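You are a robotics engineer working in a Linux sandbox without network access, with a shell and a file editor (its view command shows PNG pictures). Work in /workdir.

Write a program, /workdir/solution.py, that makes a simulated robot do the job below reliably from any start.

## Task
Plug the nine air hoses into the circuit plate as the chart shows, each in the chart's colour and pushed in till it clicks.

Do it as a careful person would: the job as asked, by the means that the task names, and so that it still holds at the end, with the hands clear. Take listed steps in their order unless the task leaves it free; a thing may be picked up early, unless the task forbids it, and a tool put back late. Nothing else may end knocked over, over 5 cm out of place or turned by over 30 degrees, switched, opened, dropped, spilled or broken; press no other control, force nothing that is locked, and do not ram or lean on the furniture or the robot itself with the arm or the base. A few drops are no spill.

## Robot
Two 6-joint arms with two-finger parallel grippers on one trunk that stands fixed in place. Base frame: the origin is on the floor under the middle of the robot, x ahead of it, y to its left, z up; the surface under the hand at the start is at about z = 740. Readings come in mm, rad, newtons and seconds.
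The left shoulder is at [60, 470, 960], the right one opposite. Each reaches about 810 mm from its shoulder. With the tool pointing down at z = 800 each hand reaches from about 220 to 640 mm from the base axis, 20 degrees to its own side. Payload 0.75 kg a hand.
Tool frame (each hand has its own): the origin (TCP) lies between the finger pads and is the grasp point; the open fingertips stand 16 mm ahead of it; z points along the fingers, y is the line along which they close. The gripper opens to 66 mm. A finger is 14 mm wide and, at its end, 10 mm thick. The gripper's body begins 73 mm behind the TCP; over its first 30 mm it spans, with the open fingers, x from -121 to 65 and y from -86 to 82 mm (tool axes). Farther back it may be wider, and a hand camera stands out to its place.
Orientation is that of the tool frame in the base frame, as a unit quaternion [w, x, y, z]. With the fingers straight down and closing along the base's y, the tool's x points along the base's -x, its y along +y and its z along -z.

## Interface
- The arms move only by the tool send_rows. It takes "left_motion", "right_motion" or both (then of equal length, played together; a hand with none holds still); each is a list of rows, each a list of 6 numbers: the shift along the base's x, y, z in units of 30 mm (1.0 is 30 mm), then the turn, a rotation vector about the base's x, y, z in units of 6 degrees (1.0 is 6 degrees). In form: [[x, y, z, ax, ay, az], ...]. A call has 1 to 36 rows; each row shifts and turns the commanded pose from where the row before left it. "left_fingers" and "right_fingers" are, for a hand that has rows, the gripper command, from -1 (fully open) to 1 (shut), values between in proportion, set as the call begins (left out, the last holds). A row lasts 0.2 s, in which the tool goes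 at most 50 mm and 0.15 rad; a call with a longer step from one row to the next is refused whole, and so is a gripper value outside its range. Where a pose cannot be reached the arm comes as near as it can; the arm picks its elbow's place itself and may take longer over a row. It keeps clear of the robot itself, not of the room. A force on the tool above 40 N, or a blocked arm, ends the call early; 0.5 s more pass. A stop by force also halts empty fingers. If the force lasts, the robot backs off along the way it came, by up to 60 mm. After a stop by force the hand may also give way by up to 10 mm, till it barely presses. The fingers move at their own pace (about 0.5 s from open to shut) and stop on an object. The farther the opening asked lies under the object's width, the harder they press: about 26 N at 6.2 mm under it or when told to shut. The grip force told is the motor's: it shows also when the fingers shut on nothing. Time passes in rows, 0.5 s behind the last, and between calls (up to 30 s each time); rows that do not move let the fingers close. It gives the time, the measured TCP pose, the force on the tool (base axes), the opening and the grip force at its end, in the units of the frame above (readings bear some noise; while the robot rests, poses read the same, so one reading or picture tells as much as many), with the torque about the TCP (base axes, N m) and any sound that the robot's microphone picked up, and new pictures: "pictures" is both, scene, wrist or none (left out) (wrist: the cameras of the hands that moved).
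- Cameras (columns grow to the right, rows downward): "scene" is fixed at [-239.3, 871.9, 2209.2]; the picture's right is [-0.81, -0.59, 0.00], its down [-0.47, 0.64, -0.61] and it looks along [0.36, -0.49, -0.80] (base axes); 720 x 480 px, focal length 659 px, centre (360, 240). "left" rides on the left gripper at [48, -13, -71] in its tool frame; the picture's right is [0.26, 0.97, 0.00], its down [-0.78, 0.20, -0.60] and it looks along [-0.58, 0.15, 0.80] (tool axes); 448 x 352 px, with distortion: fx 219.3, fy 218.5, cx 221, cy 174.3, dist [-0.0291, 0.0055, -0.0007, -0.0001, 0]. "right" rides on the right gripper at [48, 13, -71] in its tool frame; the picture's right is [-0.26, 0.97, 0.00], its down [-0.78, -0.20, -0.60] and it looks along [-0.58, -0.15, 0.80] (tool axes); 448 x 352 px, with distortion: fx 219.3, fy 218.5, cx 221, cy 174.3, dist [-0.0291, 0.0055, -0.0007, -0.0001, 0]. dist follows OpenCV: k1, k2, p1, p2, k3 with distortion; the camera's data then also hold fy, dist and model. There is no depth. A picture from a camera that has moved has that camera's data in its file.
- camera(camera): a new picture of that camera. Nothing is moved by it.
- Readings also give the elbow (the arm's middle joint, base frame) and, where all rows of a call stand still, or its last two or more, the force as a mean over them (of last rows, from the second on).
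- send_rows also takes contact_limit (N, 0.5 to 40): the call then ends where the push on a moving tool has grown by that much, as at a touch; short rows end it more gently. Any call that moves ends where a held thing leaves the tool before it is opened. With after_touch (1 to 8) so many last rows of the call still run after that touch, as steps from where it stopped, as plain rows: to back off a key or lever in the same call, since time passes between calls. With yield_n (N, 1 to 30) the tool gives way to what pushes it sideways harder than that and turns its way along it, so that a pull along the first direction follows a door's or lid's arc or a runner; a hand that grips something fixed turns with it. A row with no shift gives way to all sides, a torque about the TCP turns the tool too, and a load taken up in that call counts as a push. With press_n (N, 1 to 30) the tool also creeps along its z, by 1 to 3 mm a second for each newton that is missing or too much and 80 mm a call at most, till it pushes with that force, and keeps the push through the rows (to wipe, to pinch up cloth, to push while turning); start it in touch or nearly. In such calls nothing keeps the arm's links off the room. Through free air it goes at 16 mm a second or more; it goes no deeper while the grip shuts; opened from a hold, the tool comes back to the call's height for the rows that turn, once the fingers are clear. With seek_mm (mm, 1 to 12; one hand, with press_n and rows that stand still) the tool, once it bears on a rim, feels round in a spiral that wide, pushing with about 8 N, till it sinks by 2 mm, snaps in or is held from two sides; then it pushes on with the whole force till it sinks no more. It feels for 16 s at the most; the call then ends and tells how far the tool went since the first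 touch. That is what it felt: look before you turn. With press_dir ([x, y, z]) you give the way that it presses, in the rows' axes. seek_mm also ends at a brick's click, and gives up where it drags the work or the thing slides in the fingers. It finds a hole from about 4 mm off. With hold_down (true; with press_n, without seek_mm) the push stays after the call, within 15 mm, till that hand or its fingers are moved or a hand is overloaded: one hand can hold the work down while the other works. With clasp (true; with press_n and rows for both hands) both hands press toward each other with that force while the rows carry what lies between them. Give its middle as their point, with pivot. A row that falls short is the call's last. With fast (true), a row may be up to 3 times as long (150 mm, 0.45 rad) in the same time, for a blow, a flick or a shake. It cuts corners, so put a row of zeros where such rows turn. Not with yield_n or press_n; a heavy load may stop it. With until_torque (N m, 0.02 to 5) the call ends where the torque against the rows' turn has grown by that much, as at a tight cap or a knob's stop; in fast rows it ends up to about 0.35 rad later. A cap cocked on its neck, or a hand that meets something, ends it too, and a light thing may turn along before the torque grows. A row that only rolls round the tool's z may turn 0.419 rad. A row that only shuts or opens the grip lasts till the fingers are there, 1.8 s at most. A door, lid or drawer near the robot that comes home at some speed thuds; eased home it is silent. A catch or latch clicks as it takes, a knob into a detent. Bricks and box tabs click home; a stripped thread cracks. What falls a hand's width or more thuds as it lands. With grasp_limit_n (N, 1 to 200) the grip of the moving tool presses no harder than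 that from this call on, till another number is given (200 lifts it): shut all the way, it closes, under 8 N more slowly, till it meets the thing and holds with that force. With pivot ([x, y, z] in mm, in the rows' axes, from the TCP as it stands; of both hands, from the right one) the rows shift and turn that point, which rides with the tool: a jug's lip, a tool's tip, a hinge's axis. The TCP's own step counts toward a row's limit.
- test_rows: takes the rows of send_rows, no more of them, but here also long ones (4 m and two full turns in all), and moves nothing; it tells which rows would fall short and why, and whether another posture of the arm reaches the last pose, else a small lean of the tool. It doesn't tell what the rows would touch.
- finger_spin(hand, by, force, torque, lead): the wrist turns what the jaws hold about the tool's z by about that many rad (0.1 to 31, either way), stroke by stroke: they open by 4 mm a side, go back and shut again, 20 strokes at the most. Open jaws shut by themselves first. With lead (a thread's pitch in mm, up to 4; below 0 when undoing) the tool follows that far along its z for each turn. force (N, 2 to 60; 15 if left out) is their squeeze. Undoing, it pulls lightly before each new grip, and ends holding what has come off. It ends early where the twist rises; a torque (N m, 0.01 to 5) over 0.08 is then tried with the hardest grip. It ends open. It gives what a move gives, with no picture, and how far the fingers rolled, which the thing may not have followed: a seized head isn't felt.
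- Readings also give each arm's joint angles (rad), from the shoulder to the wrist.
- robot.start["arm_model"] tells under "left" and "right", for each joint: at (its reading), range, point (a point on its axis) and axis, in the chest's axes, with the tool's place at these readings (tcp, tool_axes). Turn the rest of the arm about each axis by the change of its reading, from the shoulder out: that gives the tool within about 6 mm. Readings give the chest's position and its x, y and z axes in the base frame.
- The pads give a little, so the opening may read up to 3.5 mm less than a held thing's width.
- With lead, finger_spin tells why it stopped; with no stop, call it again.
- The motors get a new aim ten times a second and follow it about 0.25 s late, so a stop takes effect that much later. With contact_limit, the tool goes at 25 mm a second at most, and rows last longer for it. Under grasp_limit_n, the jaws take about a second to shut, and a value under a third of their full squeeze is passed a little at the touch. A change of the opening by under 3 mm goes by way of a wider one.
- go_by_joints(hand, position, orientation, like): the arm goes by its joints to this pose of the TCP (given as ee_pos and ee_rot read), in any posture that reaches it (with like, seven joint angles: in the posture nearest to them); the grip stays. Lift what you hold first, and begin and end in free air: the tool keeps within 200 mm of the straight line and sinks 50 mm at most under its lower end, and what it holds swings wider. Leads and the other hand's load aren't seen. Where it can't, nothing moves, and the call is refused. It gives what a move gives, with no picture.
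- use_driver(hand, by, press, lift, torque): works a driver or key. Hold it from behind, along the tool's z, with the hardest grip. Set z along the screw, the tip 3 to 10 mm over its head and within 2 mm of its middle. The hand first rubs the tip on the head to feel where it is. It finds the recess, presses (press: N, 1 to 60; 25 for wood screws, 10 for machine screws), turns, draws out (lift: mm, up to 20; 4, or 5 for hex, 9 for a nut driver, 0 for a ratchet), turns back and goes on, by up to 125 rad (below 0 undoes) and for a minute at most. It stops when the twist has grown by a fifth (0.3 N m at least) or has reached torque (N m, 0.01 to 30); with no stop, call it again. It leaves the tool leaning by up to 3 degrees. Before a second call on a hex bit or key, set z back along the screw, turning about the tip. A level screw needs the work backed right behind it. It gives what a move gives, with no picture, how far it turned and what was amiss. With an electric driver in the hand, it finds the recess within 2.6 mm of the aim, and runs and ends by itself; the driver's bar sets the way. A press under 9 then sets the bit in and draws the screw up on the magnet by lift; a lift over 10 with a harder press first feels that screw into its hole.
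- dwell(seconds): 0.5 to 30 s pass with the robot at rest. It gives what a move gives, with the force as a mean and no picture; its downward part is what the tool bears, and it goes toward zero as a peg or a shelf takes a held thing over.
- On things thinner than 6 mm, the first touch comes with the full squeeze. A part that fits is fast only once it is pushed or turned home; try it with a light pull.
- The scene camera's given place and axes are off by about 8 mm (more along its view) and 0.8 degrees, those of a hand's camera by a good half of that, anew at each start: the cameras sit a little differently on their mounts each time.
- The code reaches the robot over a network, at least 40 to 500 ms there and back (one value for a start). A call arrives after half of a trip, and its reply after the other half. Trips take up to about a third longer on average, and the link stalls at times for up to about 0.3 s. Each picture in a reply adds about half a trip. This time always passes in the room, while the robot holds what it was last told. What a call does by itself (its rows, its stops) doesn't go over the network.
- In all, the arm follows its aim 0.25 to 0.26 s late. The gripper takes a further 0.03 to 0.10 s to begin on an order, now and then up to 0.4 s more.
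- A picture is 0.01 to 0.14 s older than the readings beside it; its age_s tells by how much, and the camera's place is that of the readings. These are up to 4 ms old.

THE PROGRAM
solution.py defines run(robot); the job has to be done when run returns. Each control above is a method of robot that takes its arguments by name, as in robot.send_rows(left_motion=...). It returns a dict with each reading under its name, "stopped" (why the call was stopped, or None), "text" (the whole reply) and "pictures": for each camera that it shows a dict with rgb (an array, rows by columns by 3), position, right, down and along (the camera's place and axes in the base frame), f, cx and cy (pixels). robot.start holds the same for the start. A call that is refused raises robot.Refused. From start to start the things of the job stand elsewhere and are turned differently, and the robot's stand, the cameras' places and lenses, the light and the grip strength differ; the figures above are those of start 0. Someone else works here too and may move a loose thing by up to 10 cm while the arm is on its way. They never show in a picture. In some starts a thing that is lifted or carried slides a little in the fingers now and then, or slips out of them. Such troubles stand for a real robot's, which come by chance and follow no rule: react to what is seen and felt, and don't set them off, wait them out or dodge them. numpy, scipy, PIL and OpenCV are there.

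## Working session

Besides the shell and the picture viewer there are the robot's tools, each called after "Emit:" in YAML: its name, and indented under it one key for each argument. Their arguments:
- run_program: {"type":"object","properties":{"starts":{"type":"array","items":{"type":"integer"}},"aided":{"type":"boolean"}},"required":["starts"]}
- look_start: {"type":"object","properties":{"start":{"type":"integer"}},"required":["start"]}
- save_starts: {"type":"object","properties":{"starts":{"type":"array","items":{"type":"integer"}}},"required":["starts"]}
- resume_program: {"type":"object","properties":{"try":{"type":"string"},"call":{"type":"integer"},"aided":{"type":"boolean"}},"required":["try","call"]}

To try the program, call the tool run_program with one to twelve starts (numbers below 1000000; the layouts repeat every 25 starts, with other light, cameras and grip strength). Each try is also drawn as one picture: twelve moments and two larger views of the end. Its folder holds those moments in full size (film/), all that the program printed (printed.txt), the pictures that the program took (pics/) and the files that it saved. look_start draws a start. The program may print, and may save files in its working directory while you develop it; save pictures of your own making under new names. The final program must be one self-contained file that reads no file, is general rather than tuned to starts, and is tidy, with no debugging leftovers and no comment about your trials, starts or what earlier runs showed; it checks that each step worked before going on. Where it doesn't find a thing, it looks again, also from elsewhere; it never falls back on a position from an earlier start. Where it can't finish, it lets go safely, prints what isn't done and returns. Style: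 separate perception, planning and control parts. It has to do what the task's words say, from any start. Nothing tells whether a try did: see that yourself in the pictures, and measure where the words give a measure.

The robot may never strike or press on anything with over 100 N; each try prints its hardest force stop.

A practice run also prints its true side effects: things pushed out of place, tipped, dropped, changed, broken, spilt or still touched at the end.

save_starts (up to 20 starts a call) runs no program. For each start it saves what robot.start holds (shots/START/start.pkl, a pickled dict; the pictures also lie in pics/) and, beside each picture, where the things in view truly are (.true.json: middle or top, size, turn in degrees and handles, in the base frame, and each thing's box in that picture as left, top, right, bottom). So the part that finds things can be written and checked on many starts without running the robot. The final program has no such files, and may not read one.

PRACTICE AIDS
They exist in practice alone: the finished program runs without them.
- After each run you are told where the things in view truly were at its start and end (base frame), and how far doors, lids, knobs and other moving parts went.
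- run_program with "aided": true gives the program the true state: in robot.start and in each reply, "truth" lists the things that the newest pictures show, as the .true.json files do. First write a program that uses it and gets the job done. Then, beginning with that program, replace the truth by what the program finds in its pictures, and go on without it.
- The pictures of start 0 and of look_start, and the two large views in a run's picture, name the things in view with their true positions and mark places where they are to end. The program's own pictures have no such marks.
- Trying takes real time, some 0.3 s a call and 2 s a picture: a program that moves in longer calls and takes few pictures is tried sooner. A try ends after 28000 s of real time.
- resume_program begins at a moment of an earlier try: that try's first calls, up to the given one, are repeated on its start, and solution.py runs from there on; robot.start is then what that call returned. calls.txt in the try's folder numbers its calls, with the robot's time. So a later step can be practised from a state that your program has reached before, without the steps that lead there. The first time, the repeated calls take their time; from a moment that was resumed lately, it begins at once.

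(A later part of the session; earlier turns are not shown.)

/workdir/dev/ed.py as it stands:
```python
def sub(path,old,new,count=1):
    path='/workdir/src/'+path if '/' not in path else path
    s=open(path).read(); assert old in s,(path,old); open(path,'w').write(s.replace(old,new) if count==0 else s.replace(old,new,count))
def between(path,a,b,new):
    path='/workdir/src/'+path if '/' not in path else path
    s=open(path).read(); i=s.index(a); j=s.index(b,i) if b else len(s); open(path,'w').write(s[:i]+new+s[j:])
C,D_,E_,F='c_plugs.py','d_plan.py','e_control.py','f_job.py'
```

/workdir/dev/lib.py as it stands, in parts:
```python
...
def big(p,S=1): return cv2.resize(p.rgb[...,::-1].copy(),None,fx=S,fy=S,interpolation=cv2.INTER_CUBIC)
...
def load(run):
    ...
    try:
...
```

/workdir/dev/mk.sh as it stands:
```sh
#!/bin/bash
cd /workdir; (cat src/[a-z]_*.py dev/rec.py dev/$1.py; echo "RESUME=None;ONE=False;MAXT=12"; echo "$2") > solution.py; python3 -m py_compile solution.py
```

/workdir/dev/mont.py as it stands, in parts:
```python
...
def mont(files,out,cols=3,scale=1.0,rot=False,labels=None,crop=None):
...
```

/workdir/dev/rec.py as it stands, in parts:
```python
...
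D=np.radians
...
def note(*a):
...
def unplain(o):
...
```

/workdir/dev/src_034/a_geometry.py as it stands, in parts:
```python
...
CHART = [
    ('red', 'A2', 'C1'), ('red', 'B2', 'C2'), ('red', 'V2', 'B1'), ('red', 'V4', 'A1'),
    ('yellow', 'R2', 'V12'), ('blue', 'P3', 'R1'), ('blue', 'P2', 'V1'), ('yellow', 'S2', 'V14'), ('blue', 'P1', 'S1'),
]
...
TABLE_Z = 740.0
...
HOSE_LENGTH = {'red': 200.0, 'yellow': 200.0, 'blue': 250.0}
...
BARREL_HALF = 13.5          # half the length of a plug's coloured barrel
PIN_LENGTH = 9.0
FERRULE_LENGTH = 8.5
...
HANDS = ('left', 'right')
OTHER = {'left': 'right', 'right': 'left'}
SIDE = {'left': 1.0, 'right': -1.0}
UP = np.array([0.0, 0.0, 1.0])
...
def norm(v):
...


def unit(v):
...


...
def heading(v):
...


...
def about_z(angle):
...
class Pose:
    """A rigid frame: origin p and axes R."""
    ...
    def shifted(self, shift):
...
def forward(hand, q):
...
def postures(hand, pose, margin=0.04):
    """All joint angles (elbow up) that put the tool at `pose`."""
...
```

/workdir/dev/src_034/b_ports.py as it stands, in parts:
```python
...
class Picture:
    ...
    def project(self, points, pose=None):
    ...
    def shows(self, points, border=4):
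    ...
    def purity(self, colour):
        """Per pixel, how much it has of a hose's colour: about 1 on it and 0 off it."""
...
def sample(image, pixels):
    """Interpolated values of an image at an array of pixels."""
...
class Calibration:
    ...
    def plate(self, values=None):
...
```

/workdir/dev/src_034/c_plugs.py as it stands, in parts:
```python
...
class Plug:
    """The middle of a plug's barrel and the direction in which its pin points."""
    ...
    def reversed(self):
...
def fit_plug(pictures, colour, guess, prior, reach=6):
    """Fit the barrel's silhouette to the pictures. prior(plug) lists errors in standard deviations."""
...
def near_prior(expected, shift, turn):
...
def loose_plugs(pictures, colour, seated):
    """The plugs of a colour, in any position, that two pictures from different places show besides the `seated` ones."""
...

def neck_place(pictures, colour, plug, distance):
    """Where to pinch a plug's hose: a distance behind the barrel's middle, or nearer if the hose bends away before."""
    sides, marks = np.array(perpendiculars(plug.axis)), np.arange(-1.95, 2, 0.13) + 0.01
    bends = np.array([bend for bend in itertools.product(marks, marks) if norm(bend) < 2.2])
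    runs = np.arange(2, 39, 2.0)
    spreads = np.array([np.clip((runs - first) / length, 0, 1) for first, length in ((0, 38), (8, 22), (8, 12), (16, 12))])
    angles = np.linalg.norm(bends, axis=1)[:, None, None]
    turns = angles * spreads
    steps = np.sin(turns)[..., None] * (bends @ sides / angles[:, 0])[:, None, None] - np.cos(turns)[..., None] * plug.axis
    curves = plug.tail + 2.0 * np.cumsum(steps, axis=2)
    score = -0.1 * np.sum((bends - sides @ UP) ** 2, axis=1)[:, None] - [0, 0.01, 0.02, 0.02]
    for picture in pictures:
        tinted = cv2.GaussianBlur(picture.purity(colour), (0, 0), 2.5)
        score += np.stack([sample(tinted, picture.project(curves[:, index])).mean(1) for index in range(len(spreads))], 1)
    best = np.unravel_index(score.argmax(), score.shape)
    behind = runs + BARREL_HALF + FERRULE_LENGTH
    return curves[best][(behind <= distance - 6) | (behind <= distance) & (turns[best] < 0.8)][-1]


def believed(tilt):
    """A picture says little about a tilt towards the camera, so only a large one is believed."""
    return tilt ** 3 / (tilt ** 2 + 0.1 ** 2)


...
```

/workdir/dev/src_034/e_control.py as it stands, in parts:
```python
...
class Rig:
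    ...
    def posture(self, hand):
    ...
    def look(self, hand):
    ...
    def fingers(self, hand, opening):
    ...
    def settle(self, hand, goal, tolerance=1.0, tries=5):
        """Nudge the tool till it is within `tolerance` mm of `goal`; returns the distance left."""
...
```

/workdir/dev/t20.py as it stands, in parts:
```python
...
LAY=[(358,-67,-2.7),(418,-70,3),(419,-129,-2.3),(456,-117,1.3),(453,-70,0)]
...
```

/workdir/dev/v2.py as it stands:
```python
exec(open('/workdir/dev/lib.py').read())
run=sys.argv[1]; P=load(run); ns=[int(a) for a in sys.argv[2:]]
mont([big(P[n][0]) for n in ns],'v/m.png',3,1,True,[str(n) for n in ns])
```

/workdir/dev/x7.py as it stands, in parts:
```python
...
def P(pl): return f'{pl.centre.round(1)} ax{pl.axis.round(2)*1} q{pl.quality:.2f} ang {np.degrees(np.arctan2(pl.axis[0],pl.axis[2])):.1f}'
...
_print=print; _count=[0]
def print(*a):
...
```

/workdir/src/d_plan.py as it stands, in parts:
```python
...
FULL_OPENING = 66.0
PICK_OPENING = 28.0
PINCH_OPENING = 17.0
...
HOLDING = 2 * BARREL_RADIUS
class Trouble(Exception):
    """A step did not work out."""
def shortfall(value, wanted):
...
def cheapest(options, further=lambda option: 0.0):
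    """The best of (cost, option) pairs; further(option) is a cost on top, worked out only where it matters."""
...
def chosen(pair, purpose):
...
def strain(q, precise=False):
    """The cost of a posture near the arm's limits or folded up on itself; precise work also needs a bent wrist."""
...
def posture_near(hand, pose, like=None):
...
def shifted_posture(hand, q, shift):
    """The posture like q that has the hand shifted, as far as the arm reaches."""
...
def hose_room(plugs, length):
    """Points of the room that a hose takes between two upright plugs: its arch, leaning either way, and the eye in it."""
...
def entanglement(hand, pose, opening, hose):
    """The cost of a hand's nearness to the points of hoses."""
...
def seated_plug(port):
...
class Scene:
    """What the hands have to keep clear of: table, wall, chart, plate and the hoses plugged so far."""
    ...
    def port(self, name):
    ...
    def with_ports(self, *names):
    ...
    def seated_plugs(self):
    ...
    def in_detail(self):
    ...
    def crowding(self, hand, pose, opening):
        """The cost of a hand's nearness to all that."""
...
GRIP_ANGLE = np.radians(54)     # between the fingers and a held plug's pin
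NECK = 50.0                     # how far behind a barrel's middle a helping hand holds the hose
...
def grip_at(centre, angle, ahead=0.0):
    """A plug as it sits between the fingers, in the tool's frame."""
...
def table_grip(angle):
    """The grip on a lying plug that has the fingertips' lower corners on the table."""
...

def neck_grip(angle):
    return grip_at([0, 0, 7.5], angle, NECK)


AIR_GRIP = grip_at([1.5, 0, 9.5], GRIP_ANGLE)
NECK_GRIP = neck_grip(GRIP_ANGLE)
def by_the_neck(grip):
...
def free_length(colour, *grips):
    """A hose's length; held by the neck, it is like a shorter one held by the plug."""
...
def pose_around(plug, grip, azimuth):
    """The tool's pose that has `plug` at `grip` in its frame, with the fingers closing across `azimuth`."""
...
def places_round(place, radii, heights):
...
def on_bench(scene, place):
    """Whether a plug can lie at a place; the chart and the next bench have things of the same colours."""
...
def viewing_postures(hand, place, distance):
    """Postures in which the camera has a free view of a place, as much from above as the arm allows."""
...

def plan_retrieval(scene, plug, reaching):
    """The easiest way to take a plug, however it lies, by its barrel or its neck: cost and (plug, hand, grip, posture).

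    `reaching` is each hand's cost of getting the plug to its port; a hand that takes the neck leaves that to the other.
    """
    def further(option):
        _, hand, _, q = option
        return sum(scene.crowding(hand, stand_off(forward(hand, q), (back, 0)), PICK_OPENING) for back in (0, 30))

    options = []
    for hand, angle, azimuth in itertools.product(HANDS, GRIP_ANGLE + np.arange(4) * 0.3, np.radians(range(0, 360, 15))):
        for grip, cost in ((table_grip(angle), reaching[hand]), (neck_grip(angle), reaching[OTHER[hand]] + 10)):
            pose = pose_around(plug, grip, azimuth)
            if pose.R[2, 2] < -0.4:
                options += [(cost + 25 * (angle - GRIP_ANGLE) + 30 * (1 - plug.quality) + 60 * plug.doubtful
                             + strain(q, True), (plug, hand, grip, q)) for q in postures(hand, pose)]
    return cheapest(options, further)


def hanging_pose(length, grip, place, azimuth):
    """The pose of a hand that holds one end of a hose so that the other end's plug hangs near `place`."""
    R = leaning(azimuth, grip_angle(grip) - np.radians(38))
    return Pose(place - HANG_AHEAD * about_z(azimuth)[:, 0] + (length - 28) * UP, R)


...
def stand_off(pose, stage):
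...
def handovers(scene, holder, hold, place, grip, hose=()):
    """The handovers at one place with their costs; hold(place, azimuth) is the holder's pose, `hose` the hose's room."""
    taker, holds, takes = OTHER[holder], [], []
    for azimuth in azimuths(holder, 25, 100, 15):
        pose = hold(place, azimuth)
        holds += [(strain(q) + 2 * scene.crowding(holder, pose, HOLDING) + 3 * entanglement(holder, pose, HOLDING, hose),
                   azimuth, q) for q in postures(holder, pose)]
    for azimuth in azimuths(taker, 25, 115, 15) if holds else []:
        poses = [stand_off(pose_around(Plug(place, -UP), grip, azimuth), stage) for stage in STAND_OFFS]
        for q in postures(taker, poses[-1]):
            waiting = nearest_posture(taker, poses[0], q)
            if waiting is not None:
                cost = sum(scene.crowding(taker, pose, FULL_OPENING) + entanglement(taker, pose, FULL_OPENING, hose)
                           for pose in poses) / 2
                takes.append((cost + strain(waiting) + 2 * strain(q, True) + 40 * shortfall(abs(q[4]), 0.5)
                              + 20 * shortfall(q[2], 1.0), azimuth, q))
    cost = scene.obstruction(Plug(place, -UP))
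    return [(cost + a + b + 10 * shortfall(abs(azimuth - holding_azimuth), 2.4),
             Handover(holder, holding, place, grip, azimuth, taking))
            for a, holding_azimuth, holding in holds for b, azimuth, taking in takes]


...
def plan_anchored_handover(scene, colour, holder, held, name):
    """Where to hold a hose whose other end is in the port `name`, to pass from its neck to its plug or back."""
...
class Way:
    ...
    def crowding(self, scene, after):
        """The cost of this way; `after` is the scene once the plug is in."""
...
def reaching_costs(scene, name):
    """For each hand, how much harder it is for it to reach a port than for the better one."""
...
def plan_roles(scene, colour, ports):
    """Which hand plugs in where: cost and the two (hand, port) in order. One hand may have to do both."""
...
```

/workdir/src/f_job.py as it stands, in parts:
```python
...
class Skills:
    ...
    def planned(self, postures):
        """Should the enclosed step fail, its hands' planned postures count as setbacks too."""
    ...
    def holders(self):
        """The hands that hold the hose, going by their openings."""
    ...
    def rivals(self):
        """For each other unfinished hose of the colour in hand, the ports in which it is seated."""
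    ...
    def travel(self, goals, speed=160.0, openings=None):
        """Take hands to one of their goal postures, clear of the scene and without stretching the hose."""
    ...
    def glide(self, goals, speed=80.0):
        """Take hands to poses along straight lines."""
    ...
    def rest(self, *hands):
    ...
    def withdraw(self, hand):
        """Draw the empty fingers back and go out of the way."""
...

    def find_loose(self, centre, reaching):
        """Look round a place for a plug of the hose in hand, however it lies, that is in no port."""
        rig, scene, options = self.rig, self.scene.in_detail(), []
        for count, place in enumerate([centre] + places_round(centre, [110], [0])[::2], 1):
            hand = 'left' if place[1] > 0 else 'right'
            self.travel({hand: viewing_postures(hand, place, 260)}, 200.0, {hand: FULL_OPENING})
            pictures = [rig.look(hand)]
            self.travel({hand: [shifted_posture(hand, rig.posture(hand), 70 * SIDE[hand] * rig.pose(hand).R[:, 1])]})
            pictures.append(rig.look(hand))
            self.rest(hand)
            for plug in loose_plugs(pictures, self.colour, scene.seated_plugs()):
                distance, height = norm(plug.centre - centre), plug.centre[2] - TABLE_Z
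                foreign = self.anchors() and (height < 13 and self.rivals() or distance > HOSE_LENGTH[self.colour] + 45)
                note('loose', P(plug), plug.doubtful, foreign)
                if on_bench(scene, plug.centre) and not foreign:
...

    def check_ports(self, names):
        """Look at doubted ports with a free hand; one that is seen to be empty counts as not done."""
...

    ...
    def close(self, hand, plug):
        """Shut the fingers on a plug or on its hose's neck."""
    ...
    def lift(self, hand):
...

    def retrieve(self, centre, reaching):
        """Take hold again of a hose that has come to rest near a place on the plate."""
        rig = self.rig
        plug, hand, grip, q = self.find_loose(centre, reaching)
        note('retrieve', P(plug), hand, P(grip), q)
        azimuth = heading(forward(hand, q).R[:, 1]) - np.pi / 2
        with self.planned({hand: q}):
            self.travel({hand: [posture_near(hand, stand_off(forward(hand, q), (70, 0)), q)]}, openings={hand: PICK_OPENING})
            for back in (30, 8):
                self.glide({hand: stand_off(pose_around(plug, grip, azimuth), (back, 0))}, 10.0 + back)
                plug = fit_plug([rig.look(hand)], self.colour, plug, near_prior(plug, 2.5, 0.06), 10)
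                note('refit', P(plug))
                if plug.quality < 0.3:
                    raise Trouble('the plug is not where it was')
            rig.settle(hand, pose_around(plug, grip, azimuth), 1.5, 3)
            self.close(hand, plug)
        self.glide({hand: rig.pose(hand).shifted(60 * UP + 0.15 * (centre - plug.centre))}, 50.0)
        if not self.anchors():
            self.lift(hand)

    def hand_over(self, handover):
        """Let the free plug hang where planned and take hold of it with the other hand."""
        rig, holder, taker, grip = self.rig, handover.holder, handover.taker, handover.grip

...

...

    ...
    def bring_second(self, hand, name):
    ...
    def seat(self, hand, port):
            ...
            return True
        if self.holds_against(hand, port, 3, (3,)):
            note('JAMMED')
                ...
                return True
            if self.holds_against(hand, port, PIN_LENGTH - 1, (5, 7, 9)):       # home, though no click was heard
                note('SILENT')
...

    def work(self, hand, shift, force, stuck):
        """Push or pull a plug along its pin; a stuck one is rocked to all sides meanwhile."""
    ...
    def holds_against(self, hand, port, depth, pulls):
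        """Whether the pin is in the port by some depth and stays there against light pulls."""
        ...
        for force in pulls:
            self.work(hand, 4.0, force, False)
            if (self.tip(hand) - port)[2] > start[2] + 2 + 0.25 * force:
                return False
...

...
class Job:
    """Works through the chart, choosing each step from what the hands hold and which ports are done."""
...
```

```bash
cd /workdir; export OMP_NUM_THREADS=1 OPENBLAS_NUM_THREADS=1; python3 - <<'E'
exec(open('/workdir/dev/ed.py').read())
sub(F,"self.holds_against(hand, port, 3, (3,))","self.holds_against(hand, port, 3, (4,))")
sub(F,"self.holds_against(hand, port, PIN_LENGTH - 1, (5, 7, 9))","self.holds_against(hand, port, PIN_LENGTH + 0.5, (4, 6, 8))")
sub(F,"self.work(hand, 4.0, force, False)","self.work(hand, 5.0, force, False)")
sub(F,"start[2] + 2 + 0.25 * force","start[2] + 1.5 + 0.25 * force")
E
cat > dev/t92.py <<'E'
exec(open('/workdir/dev/t20.py').read().split("if __name__")[0])
def hdesc(scene,colour,H,a):
    seated=seated_plug(scene.port(a)); hose=hose_room([seated,Plug(H.place+(NECK-6)*UP,-UP)],free_length(colour,NECK_GRIP))
    T=forward(H.taker,H.taking); Hh=forward(H.holder,H.holding); d=seated.centre-H.place
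    rel=lambda P: np.degrees((heading(d)-heading(-P.R[:,2])+np.pi)%(2*np.pi)-np.pi)
    return f'{H.taker[0]} takes d={norm(d[:2]):.0f} up{-d[2]:.0f} anchor bearing from taker body {rel(T):.0f} holder body {rel(Hh):.0f} ent taker closed {entanglement(H.taker,T,PINCH_OPENING,hose):.1f} open {entanglement(H.taker,T,FULL_OPENING,hose):.1f} holder {entanglement(H.holder,Hh,HOLDING,hose):.1f}'
if __name__=='__main__':
  for x,y,yaw in [LAY[int(i)] for i in sys.argv[1]]:
    scene=Scene(Pose([x,y,792.5],about_z(D(yaw)))); print(x,y)
    for colour,*ports in CHART:
        (h,a),(k,b)=plan_roles(scene,colour,ports)[1]; half=scene.with_ports(a)
        if h==k:
            c,H=plan_anchored_handover(half,colour,OTHER[h],NECK_GRIP,a); print(a,b,'planned',round(c),hdesc(half,colour,H,a))
        c,H=plan_anchored_handover(half,colour,k,AIR_GRIP,a); print(a,b,'  regrip',round(c),hdesc(half,colour,H,a))
        scene=scene.with_ports(*ports)
E
python3 dev/t92.py 02
```

```text
358 -67
C1 A2   regrip 22 l takes d=50 up35 anchor bearing from taker body 10 holder body -175 ent taker closed 42.4 open 1.2 holder 0.0
C2 B2   regrip 45 r takes d=75 up35 anchor bearing from taker body 125 holder body -65 ent taker closed 3.0 open 1.3 holder 3.9
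B1 V2   regrip 26 r takes d=50 up55 anchor bearing from taker body 35 holder body -140 ent taker closed 32.4 open 2.5 holder 0.0
A1 V4   regrip 35 l takes d=75 up35 anchor bearing from taker body -95 holder body 80 ent taker closed 9.5 open 15.6 holder 0.5
R2 V12   regrip 25 r takes d=50 up55 anchor bearing from taker body 35 holder body -140 ent taker closed 32.4 open 2.5 holder 0.0
P3 R1   regrip 11 l takes d=50 up95 anchor bearing from taker body -5 holder body 170 ent taker closed 24.8 open 0.5 holder 0.0
V1 P2   regrip 11 r takes d=50 up95 anchor bearing from taker body 5 holder body -170 ent taker closed 24.8 open 0.5 holder 0.0
V14 S2   regrip 96 l takes d=75 up35 anchor bearing from taker body -95 holder body 125 ent taker closed 9.5 open 15.6 holder 0.0
P1 S1 planned 10 l takes d=100 up75 anchor bearing from taker body -95 holder body 140 ent taker closed 0.0 open 1.5 holder 1.5
P1 S1   regrip 11 r takes d=50 up95 anchor bearing from taker body 5 holder body -170 ent taker closed 24.8 open 0.5 holder 0.0
419 -129
C1 A2   regrip 34 l takes d=50 up35 anchor bearing from taker body -80 holder body 95 ent taker closed 21.0 open 17.2 holder 0.7
C2 B2 planned 22 r takes d=75 up35 anchor bearing from taker body 95 holder body -140 ent taker closed 0.0 open 1.6 holder 1.9
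C2 B2   regrip 37 l takes d=75 up35 anchor bearing from taker body -95 holder body 80 ent taker closed 9.5 open 15.6 holder 0.5
B1 V2   regrip 29 r takes d=75 up35 anchor bearing from taker body 5 holder body -170 ent taker closed 41.4 open 0.0 holder 0.0
V4 A1   regrip 24 r takes d=50 up55 anchor bearing from taker body 20 holder body -155 ent taker closed 32.5 open 0.9 holder 0.0
V12 R2 planned 22 r takes d=75 up35 anchor bearing from taker body 95 holder body -140 ent taker closed 0.0 open 1.6 holder 1.9
V12 R2   regrip 34 l takes d=75 up35 anchor bearing from taker body -95 holder body 80 ent taker closed 9.5 open 15.6 holder 0.5
R1 P3   regrip 49 r takes d=100 up75 anchor bearing from taker body 5 holder body -170 ent taker closed 31.2 open 0.2 holder 0.0
V1 P2   regrip 17 l takes d=50 up95 anchor bearing from taker body -50 holder body 125 ent taker closed 23.9 open 3.4 holder 0.1
V14 S2   regrip 96 l takes d=75 up35 anchor bearing from taker body -95 holder body 125 ent taker closed 9.5 open 15.6 holder 0.0
P1 S1   regrip 11 r takes d=50 up95 anchor bearing from taker body 5 holder body -170 ent taker closed 24.8 open 0.5 holder 0.0
```

```bash
cd /workdir; export OMP_NUM_THREADS=1 OPENBLAS_NUM_THREADS=1; python3 - <<'E'
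exec(open('/workdir/dev/ed.py').read())
sub(D_,'''                           for pose in poses) / 2
''','''                           for pose in poses) / 2 + 3 * entanglement(taker, poses[-1], PINCH_OPENING, hose)
''')
E
python3 dev/t92.py 02
```

```text
358 -67
C1 A2   regrip 54 l takes d=75 up35 anchor bearing from taker body -110 holder body 80 ent taker closed 5.6 open 6.5 holder 0.5
C2 B2   regrip 54 r takes d=75 up35 anchor bearing from taker body 125 holder body -65 ent taker closed 3.0 open 1.3 holder 3.9
B1 V2   regrip 54 r takes d=75 up35 anchor bearing from taker body 110 holder body -80 ent taker closed 5.6 open 6.5 holder 0.5
A1 V4   regrip 55 l takes d=75 up35 anchor bearing from taker body -110 holder body 80 ent taker closed 5.6 open 6.5 holder 0.5
R2 V12   regrip 58 r takes d=75 up35 anchor bearing from taker body 110 holder body -80 ent taker closed 5.6 open 6.5 holder 0.5
P3 R1   regrip 35 l takes d=100 up55 anchor bearing from taker body -125 holder body 65 ent taker closed 2.4 open 0.2 holder 0.9
V1 P2   regrip 43 r takes d=75 up35 anchor bearing from taker body 110 holder body -80 ent taker closed 2.5 open 2.8 holder 0.0
V14 S2   regrip 125 l takes d=75 up35 anchor bearing from taker body -95 holder body 125 ent taker closed 9.5 open 15.6 holder 0.0
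P1 S1 planned 10 l takes d=100 up75 anchor bearing from taker body -95 holder body 140 ent taker closed 0.0 open 1.5 holder 1.5
P1 S1   regrip 36 r takes d=100 up55 anchor bearing from taker body 125 holder body -65 ent taker closed 2.4 open 0.2 holder 0.9
419 -129
C1 A2   regrip 54 l takes d=75 up35 anchor bearing from taker body -110 holder body 80 ent taker closed 5.6 open 6.5 holder 0.5
C2 B2 planned 22 r takes d=75 up35 anchor bearing from taker body 95 holder body -140 ent taker closed 0.0 open 1.6 holder 1.9
C2 B2   regrip 57 l takes d=75 up35 anchor bearing from taker body -110 holder body 80 ent taker closed 5.6 open 6.5 holder 0.5
B1 V2   regrip 141 r takes d=50 up55 anchor bearing from taker body 5 holder body 175 ent taker closed 33.7 open 0.0 holder 0.0
V4 A1   regrip 55 r takes d=75 up35 anchor bearing from taker body 110 holder body -80 ent taker closed 5.6 open 6.5 holder 0.5
V12 R2 planned 22 r takes d=75 up35 anchor bearing from taker body 95 holder body -140 ent taker closed 0.0 open 1.6 holder 1.9
V12 R2   regrip 54 l takes d=75 up35 anchor bearing from taker body -125 holder body 65 ent taker closed 3.0 open 1.3 holder 3.9
R1 P3   regrip 143 r takes d=100 up75 anchor bearing from taker body 5 holder body -170 ent taker closed 31.2 open 0.2 holder 0.0
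V1 P2   regrip 35 l takes d=100 up55 anchor bearing from taker body -125 holder body 65 ent taker closed 2.4 open 0.2 holder 0.9
V14 S2   regrip 125 l takes d=75 up35 anchor bearing from taker body -95 holder body 125 ent taker closed 9.5 open 15.6 holder 0.0
P1 S1   regrip 35 r takes d=75 up35 anchor bearing from taker body 110 holder body -65 ent taker closed 2.5 open 2.8 holder 0.8
```

```bash
cd /workdir; export OMP_NUM_THREADS=1 OPENBLAS_NUM_THREADS=1; awk '/^352 /,/^400 /' runs/034_start100/log.txt | grep -E 'camera|#' | cut -c1-100 | head -40; grep -l '>> retrieve' runs/*/log.txt | xargs grep -c '>> retrieve'
```

```text
   # checked C1 True
   # checked A2 True
   # unchecked set()
   # >> begin yellow ('R2', 'V12')
   # CHECKPOINT 352 352
   # >> retrieve
354 camera {'camera': 'right'}
356 camera {'camera': 'right'}
   # loose [ 674.9 -193.4  860.6] ax[ 0.82  0.08 -0.57] q0.84 ang 124.7 True True
359 camera {'camera': 'right'}
361 camera {'camera': 'right'}
   # loose [ 675.3 -193.5  859.8] ax[ 0.82  0.08 -0.57] q0.98 ang 124.6 True True
   # loose [ 687.9 -193.6  883.3] ax[ 0.87  0.09 -0.48] q0.94 ang 118.9 True True
364 camera {'camera': 'right'}
366 camera {'camera': 'right'}
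   # loose [ 397.2 -170.4  774.2] ax[ 0.49 -0.2  -0.85] q0.77 ang 150.0 False False
   # cost 17.53
   # retrieve [ 397.2 -170.4  774.2] ax[ 0.49 -0.2  -0.85] q0.77 ang 150.0 right [40.5  0.  36.9] ax
370 camera {'camera': 'right'}
   # refit [ 394.6 -169.1  775. ] ax[ 0.43 -0.21 -0.88] q0.21 ang 153.7
   # TROUBLE Setback: the plug is not where it was
   # >> regroup
   # CHECKPOINT 374 374
   # >> retrieve
376 camera {'camera': 'right'}
378 camera {'camera': 'right'}
   # loose [ 675.7 -193.1  859.7] ax[ 0.83  0.07 -0.55] q0.80 ang 123.6 True True
   # loose [ 397.3 -171.6  770.6] ax[ 0.65 -0.28 -0.71] q0.70 ang 137.7 False False
   # cost 19.76
   # retrieve [ 397.3 -171.6  770.6] ax[ 0.65 -0.28 -0.71] q0.70 ang 137.7 right [40.5  0.  36.9] ax
382 camera {'camera': 'right'}
   # refit [ 398.1 -168.6  772.5] ax[ 0.66 -0.3  -0.69] q0.52 ang 136.3
384 camera {'camera': 'right'}
   # refit [ 400.1 -167.8  772. ] ax[ 0.63 -0.32 -0.71] q0.56 ang 138.4
   # >> settle right
   # left [-0.68  0.71  0.38 -0.28  0.19 -0.  ]
   # >> close right
   # TROUBLE Setback: the fingers have missed the plug
   # >> regroup
   # CHECKPOINT 392 392
runs/022_start50/log.txt:2
runs/023_start52/log.txt:2
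runs/023_start58/log.txt:5
runs/023_start60/log.txt:2
runs/023_start75/log.txt:5
runs/027_start87/log.txt:8
runs/028_start87/log.txt:1
runs/031_start95/log.txt:3
runs/034_start100/log.txt:13
```

```bash
cd /workdir; export OMP_NUM_THREADS=1 OPENBLAS_NUM_THREADS=1; python3 dev/v2.py 034_start100 354 356 359 361 364 366 370 382 384
```

```text
(no output)
```

View /workdir/v/m.png

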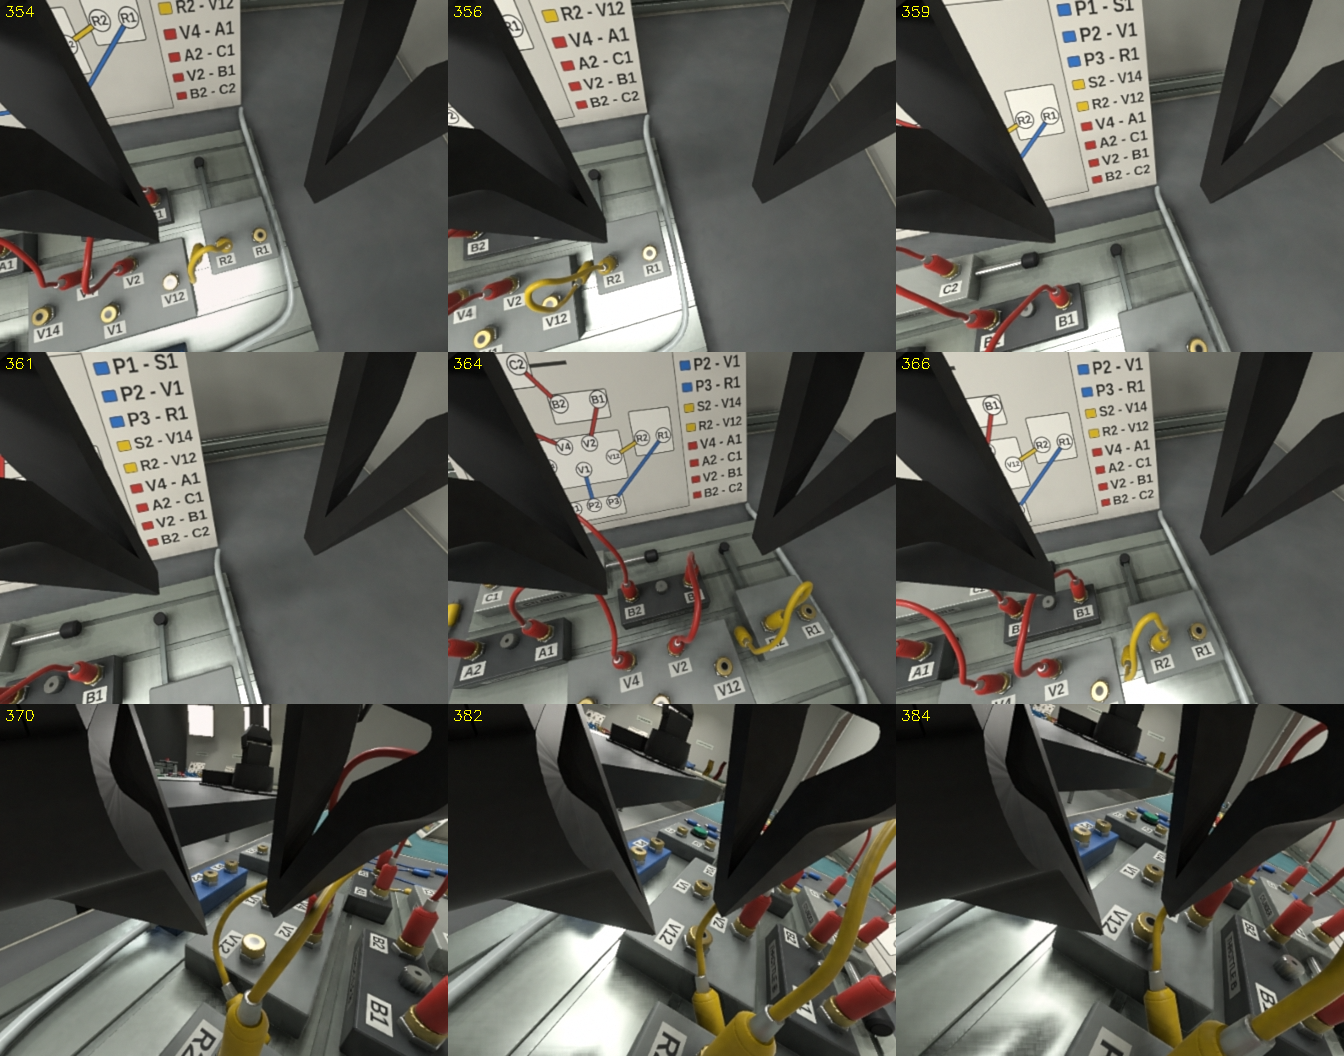

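```bash
cd /workdir; export OMP_NUM_THREADS=1 OPENBLAS_NUM_THREADS=1; python3 - <<'E'
exec(open('/workdir/dev/ed.py').read())
sub(C,"def believed(tilt):",'''def trace_hose(pictures, colour, plug, anchor):
    """A hose's course from a loose plug to a seated one, as points 2 mm apart, and how well the pictures bear it out."""
    random, length = np.random.default_rng(0), HOSE_LENGTH[colour]
    t, k = np.linspace(0, 1, 33)[:, None], np.arange(6)
    blend = np.array([1, 5, 10, 10, 5, 1]) * t ** k * (1 - t) ** (5 - k)
    distances = [ndimage.distance_transform_edt(picture.purity(colour) < 0.45).astype(np.float32) for picture in pictures]

    def curves(shapes):
        """Bezier curves; a shape has the lengths of the two handles and the shifts of the two inner points."""
        first, last = plug.tail - np.abs(shapes[:, :1]) * plug.axis, anchor.tail + np.abs(shapes[:, 1:2]) * UP
        inner = [0.7 * a + 0.3 * b + shift for a, b, shift in ((first, last, shapes[:, 2:5]), (last, first, shapes[:, 5:]))]
        return blend @ np.stack(np.broadcast_arrays(plug.tail, first, *inner, last, anchor.tail), 1)

    def scores(points, blur):
        steps = np.diff(points, axis=1)
        sizes = np.linalg.norm(steps, axis=2)
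        bending = np.sum(np.sum(np.diff(steps / sizes[..., None], axis=1) ** 2, axis=2) / sizes[:, 1:], axis=1)
        support = np.mean([np.exp(-sample(distance, picture.project(points[:, 1:])) / blur)
                           for picture, distance in zip(pictures, distances)], axis=0)
        return np.sum(support * sizes, axis=1) / sizes.sum(1) - ((sizes.sum(1) - length) / 50) ** 2 - 0.5 * bending

    shapes = np.r_[45, 45, [0, 0, 25] * 2] + random.normal(size=(2700, 8)) * np.r_[15, 15, [45] * 6]
    for blur in np.geomspace(8, 1.5, 10):
        merits = np.concatenate([scores(curves(part), blur) for part in np.split(shapes, len(shapes) // 900)])
        best = shapes[np.argsort(-merits)[:60]]
        shapes = np.vstack([best, np.repeat(best, 14, axis=0) + random.normal(size=(840, 8)) * 2 * blur])
    points = curves(best[:1])[0]
    run = np.r_[0, np.cumsum(np.linalg.norm(np.diff(points, axis=0), axis=1))]
    return np.stack([np.interp(np.arange(0, run[-1], 2), run, values) for values in points.T], 1), float(merits.max())


def believed(tilt):''')
E
cat > dev/t93.py <<'E'
exec(open('/workdir/dev/lib.py').read())
def drawc(im,p,c,col,S=1):
    cv2.polylines(im,[np.round(((np.clip(p.project(c),-2000,2000)+.5)*S-.5)*8).astype(np.int32)],False,col,1,cv2.LINE_AA,3)
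if __name__=='__main__':
    Pc=load('034_start100'); d=unplain(pickle.load(open('runs/034_start100/cp_352.pkl','rb'))); sc=Scene(d['rig'].calibration.plate(),d['state']['seated'])
    pics=[Pc[n][0] for n in (364,366)]; al=[Pc[n][0] for n in (354,356,364,366,370)]
    plug=loose_plugs(pics,'yellow',sc.seated_plugs())[0]; A=seated_plug(sc.port('R2')); out=[]
    for pp in (pics,al[:4]):
      for pl in (plug,plug.reversed()):
        t=time.time(); c,m=trace_hose(pp,'yellow',pl,A); print(m,time.time()-t,len(c)*2,c[14],c[50]); out.append(c)
    ims=[]
    for p in al:
        im=big(p,2)
        for c,col in zip(out,[(255,0,0),(0,0,0),(255,0,255),(255,255,255)]): drawc(im,p,c,col,2)
        uv=p.project(out[0][50])*2; ims.append(cv2.getRectSubPix(im,(440,440),tuple(map(float,uv))))
    mont(ims,'v/m.png',3,1,True,[str(i) for i in range(5)])
E
python3 dev/t93.py
```

```text
0.8964956086854138 0.21852660179138184 198 [ 378.04 -162.63  819.23] [ 386.67 -165.94  889.3 ]
0.6462137377131995 0.17919683456420898 198 [ 395.21 -179.01  745.98] [ 378.6  -167.76  813.77]
0.821824900837696 0.3061680793762207 198 [ 377.97 -163.62  819.23] [ 389.09 -169.93  889.26]
0.7195708774443653 0.2413043975830078 198 [ 401.51 -172.4   782.69] [ 390.78 -164.34  853.23]
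```

View /workdir/v/m.png

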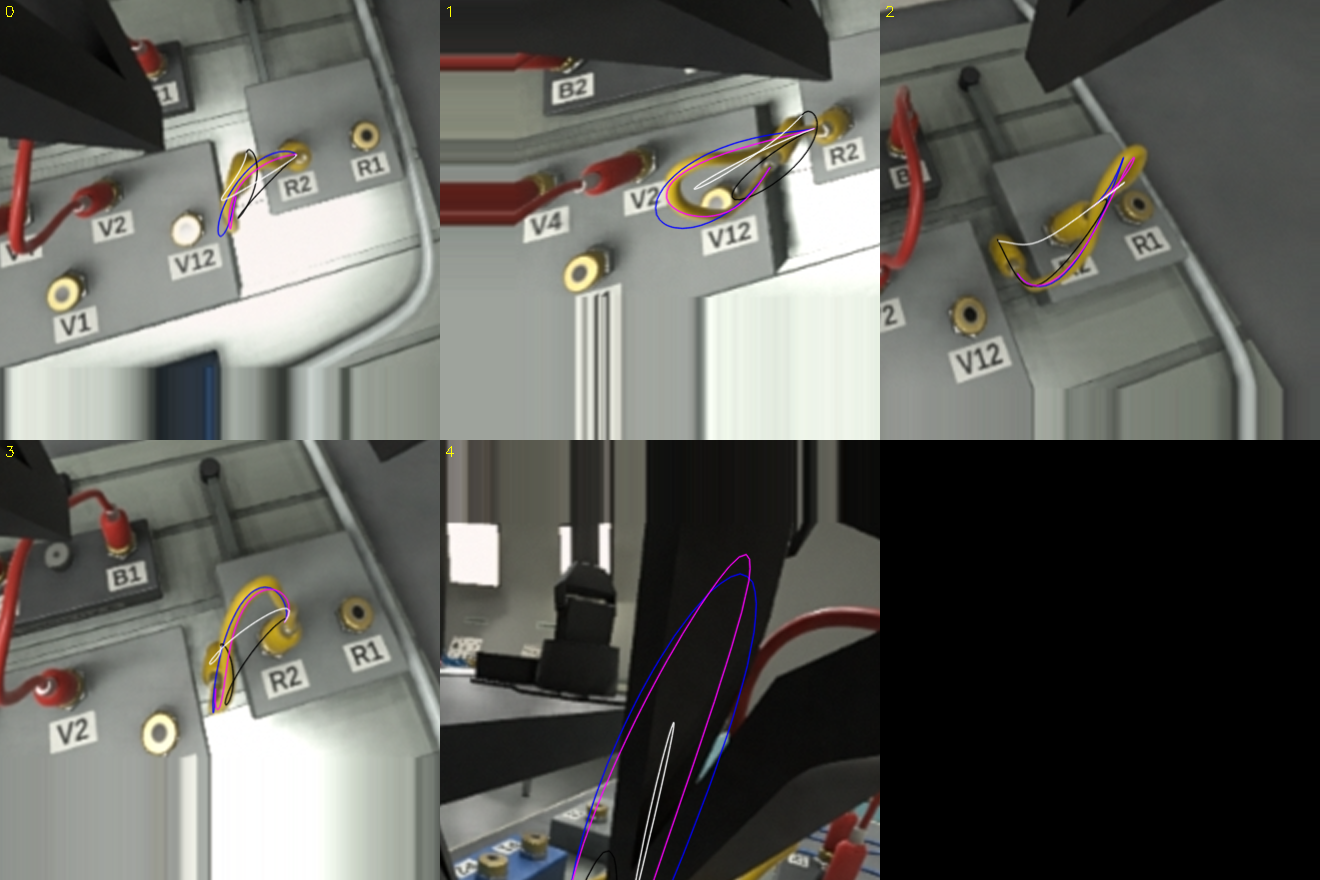

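```bash
cd /workdir; export OMP_NUM_THREADS=1 OPENBLAS_NUM_THREADS=1; python3 - <<'E'
exec(open('/workdir/dev/ed.py').read())
between(C,"def neck_place(","    sides, marks =",'''def trace_neck(pictures, colour, plug):
    """The first stretch of a plug's hose, as points 2 mm apart from its tail on."""
''')
between(C,"    best = np.unravel_index(score.argmax(), score.shape)\n    behind","def trace_hose",'''    return np.vstack([plug.tail, curves[np.unravel_index(score.argmax(), score.shape)]])


def neck_place(pictures, colour, plug, distance):
    """Where to pinch a plug's hose: a distance behind the barrel's middle, or nearer if the hose bends away before."""
    neck = trace_neck(pictures, colour, plug)
    behind = 2.0 * np.arange(1, len(neck)) + BARREL_HALF + FERRULE_LENGTH
    straight = -np.diff(neck, axis=0) @ plug.axis / 2 > np.cos(0.8)
    return neck[1:][(behind <= distance - 6) | (behind <= distance) & straight][-1]


''')
sub(C,"def believed(tilt):",'''def with_hose(pictures, colour, plug, anchor):
    """A loose plug, turned so that a hose leads from its tail to the anchor; that hose, and how well it is borne out."""
    options = [(either, *trace_hose(pictures, colour, either, anchor)) for either in (plug, plug.reversed())]
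    margin = options[0][2] - options[1][2] + 0.1 * (not plug.doubtful)
    plug, hose, merit = options[int(margin < 0)]
    return Plug(plug.centre, plug.axis, plug.quality, abs(margin) < 0.05), hose, merit


def believed(tilt):''')
between(D_,"def plan_retrieval(","def hanging_pose(",'''def plan_retrieval(scene, plug, hose, reaching):
    """The easiest way to take a plug, however it lies, by its barrel or its neck: cost and (target, hand, grip, posture).

    `hose` has points 2 mm apart from the plug's tail on. `reaching` is each hand's cost of getting the plug to its
    port; a hand that takes the neck leaves that to the other.
    """
    def further(option):
        _, hand, _, q = option
        poses = [stand_off(forward(hand, q), (back, 0)) for back in (0, 25, 55)]
        return 3 * entanglement(hand, poses[0], 0, hose[40::5]) + sum(
            scene.crowding(hand, pose, PICK_OPENING) + 3 * entanglement(hand, pose, PICK_OPENING, hose[::5]) for pose in poses)

    necks = [Plug(hose[index] + NECK * unit(hose[index - 3] - hose[index + 3]), hose[index - 3] - hose[index + 3])
             for index in (11, 16)]
    options = []
    for hand, angle, azimuth in itertools.product(HANDS, GRIP_ANGLE + np.arange(4) * 0.3, np.radians(range(0, 360, 15))):
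        for target, grip, cost in [(plug, table_grip(angle), reaching[hand])] + [
                (neck, neck_grip(angle, 4.0), reaching[OTHER[hand]] + 10) for neck in necks]:
            pose = pose_around(target, grip, azimuth)
            if pose.R[2, 2] < -0.4:
                options += [(cost + 25 * (angle - GRIP_ANGLE) + 30 * (1 - plug.quality) + 60 * plug.doubtful
                             + strain(q, True), (target, hand, grip, q)) for q in postures(hand, pose)]
    return cheapest(options, further)


''')
sub(D_,'''def neck_grip(angle):
    return grip_at([0, 0, 7.5], angle, NECK)''','''def neck_grip(angle, depth=7.5):
    return grip_at([0, 0, depth], angle, NECK)''')
between(F,"    def find_loose(","    def check_ports(",'''    def look_twice(self, place):
        """Two pictures of a place on the plate from a little apart."""
        rig, hand = self.rig, 'left' if place[1] > 0 else 'right'
        self.travel({hand: viewing_postures(hand, place, 260)}, 200.0, {hand: FULL_OPENING})
        pictures = [rig.look(hand)]
        self.travel({hand: [shifted_posture(hand, rig.posture(hand), 70 * SIDE[hand] * rig.pose(hand).R[:, 1])]})
        pictures.append(rig.look(hand))
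        self.rest(hand)
        return pictures

    def find_loose(self, centre, reaching):
        """Look round a place for a plug of the hose in hand, however it lies, that is in no port."""
        scene, colour, options, pictures = self.scene.in_detail(), self.colour, [], []
        anchors = [seated_plug(scene.port(name)) for name in self.anchors()]
        for count, place in enumerate([centre] + places_round(centre, [110], [0])[::2], 1):
            pictures += self.look_twice(place)
            for plug in loose_plugs(pictures[-2:], colour, scene.seated_plugs()):
                distance, height = norm(plug.centre - centre), plug.centre[2] - TABLE_Z
                foreign = anchors and (height < 13 and self.rivals() or distance > HOSE_LENGTH[colour] + 45)
                note('loose', P(plug), plug.doubtful, bool(foreign))
                if foreign or not on_bench(scene, plug.centre):
                    continue
                if anchors:
                    earlier = [picture for picture in pictures[:-2] if picture.shows([plug.tail, anchors[0].tail], 40).all()]
                    plug, hose, merit = with_hose(earlier[-2:] + pictures[-2:], colour, plug, anchors[0])
                else:
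                    hose, merit = trace_neck(pictures[-2:], colour, plug), 1.0
                cost, option = plan_retrieval(scene, plug, hose, reaching)
                note('cost', cost, 'merit', merit, P(plug), plug.doubtful, hose[::16].round())
                options.append((cost + 0.1 * distance + 40 * (height < 22) + 500 * shortfall(merit, 0.8), option))
            if cheapest(options)[0] < 25 + 15 * count:
                break
        return chosen(cheapest([option for option in options if option[0] < 250]), f'take the loose {colour} hose')

''')
between(F,"    def retrieve(","    def hand_over(",'''    def retrieve(self, centre, reaching):
        """Take hold again of a hose that has come to rest near a place on the plate."""
        rig = self.rig
        target, hand, grip, q = self.find_loose(centre, reaching)
        note('retrieve', P(target), hand, P(grip), q)
        azimuth = heading(forward(hand, q).R[:, 1]) - np.pi / 2
        with self.planned({hand: q}):
            self.travel({hand: [posture_near(hand, stand_off(forward(hand, q), (85, 0)), q)]}, openings={hand: PICK_OPENING})
            for back in (30, 8):
                self.glide({hand: stand_off(pose_around(target, grip, azimuth), (back, 0))}, 10.0 + back)
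                if not by_the_neck(grip):
                    target = fit_plug([rig.look(hand)], self.colour, target, near_prior(target, 2.5, 0.06), 10)
                    note('refit', P(target))
                    if target.quality < 0.3:
                        raise Trouble('the plug is not where it was')
                else: note('look', rig.look(hand).hand)
            rig.settle(hand, pose_around(target, grip, azimuth), 1.5, 3)
            self.close(hand, target)
        self.glide({hand: rig.pose(hand).shifted(60 * UP + 0.15 * (centre - rig.pose(hand).p))}, 50.0)
        if not self.anchors():
            self.lift(hand)

''')
E
cat > dev/drop.py <<'E'

_second=Job.step_to_second_port; _dropped=set()
def _second2(self):
    sk=self.skills; hs=sk.holders()
    if len(hs)==1 and sk.ports not in _dropped and DROP(CHART.index((sk.colour,*sk.ports))):
        _dropped.add(sk.ports); h=hs[0]; name,=set(sk.ports)-set(sk.anchors())
        if not by_the_neck(sk.grips[h]) and np.random.default_rng(REC.n).random()<0.5: sk.bring_second(h,name)
        note('FORCED DROP',h,sk.ports); _print(REC.n,'drop',sk.ports)
        sk.rig.fingers(h,30); sk.grips[h]=None; sk.withdraw(h); return
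    _second(self)
Job.step_to_second_port=_second2
E
cat > dev/t94.py <<'E'
exec(open('/workdir/dev/t93.py').read().split("if __name__")[0])
Pc=load('034_start100'); d=unplain(pickle.load(open('runs/034_start100/cp_352.pkl','rb'))); sc=Scene(d['rig'].calibration.plate(),d['state']['seated']).in_detail()
pics=[Pc[n][0] for n in (364,366)]
plug=loose_plugs(pics,'yellow',sc.seated_plugs())[0]; A=seated_plug(sc.port('R2'))
plug,hose,m=with_hose(pics,'yellow',plug,A); t=time.time()
c,(tg,h,g,q)=plan_retrieval(sc,plug,hose,reaching_costs(sc,'V12')); T=forward(h,q); print(c,m,P(tg),h,P(g),T.p,T.R[:,2],time.time()-t)
print(neck_place(pics,'yellow',plug,NECK), trace_neck(pics,'yellow',plug)[::4], hose[:20:4])
E
python3 dev/t94.py
```

```text
Traceback (most recent call last):
  File "/workdir/dev/t94.py", line 6, in <module>
    c,(tg,h,g,q)=plan_retrieval(sc,plug,hose,reaching_costs(sc,'V12')); T=forward(h,q); print(c,m,P(tg),h,P(g),T.p,T.R[:,2],time.time()-t)
                                                                                                  ^
NameError: name 'P' is not defined. Did you mean: 'UP'?
```

```bash
cd /workdir; export OMP_NUM_THREADS=1 OPENBLAS_NUM_THREADS=1; grep -h '^def P(' dev/x7.py >> dev/lib.py; python3 dev/t94.py; dev/mk.sh x7 "MAXT=60;DROP=lambda i: True"; cat dev/drop.py >> solution.py; python3 -m py_compile solution.py
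```

```text
17.418120306324422 0.8964956086854138 [ 383.8 -165.5  773.7] ax[ 0.13 -0.06 -0.99] q0.00 ang 172.7 right [40.5  0.  33.4] ax[0.81 0.   0.59] q0.00 ang 54.0 [ 374.4  -163.84  825.26] [ 0.77  0.37 -0.52] 0.3624575138092041
[ 379.2  -164.71  819.51] [[ 386.41 -165.9   792.87]
 [ 383.07 -164.69  800.03]
 [ 380.73 -164.16  807.65]
 [ 379.44 -164.35  815.53]
 [ 379.24 -165.24  823.47]] [[ 386.41 -165.9   792.87]
 [ 383.09 -164.62  800.02]
 [ 380.62 -163.69  807.57]
 [ 378.78 -162.95  815.32]
 [ 377.5  -162.37  823.19]]
```

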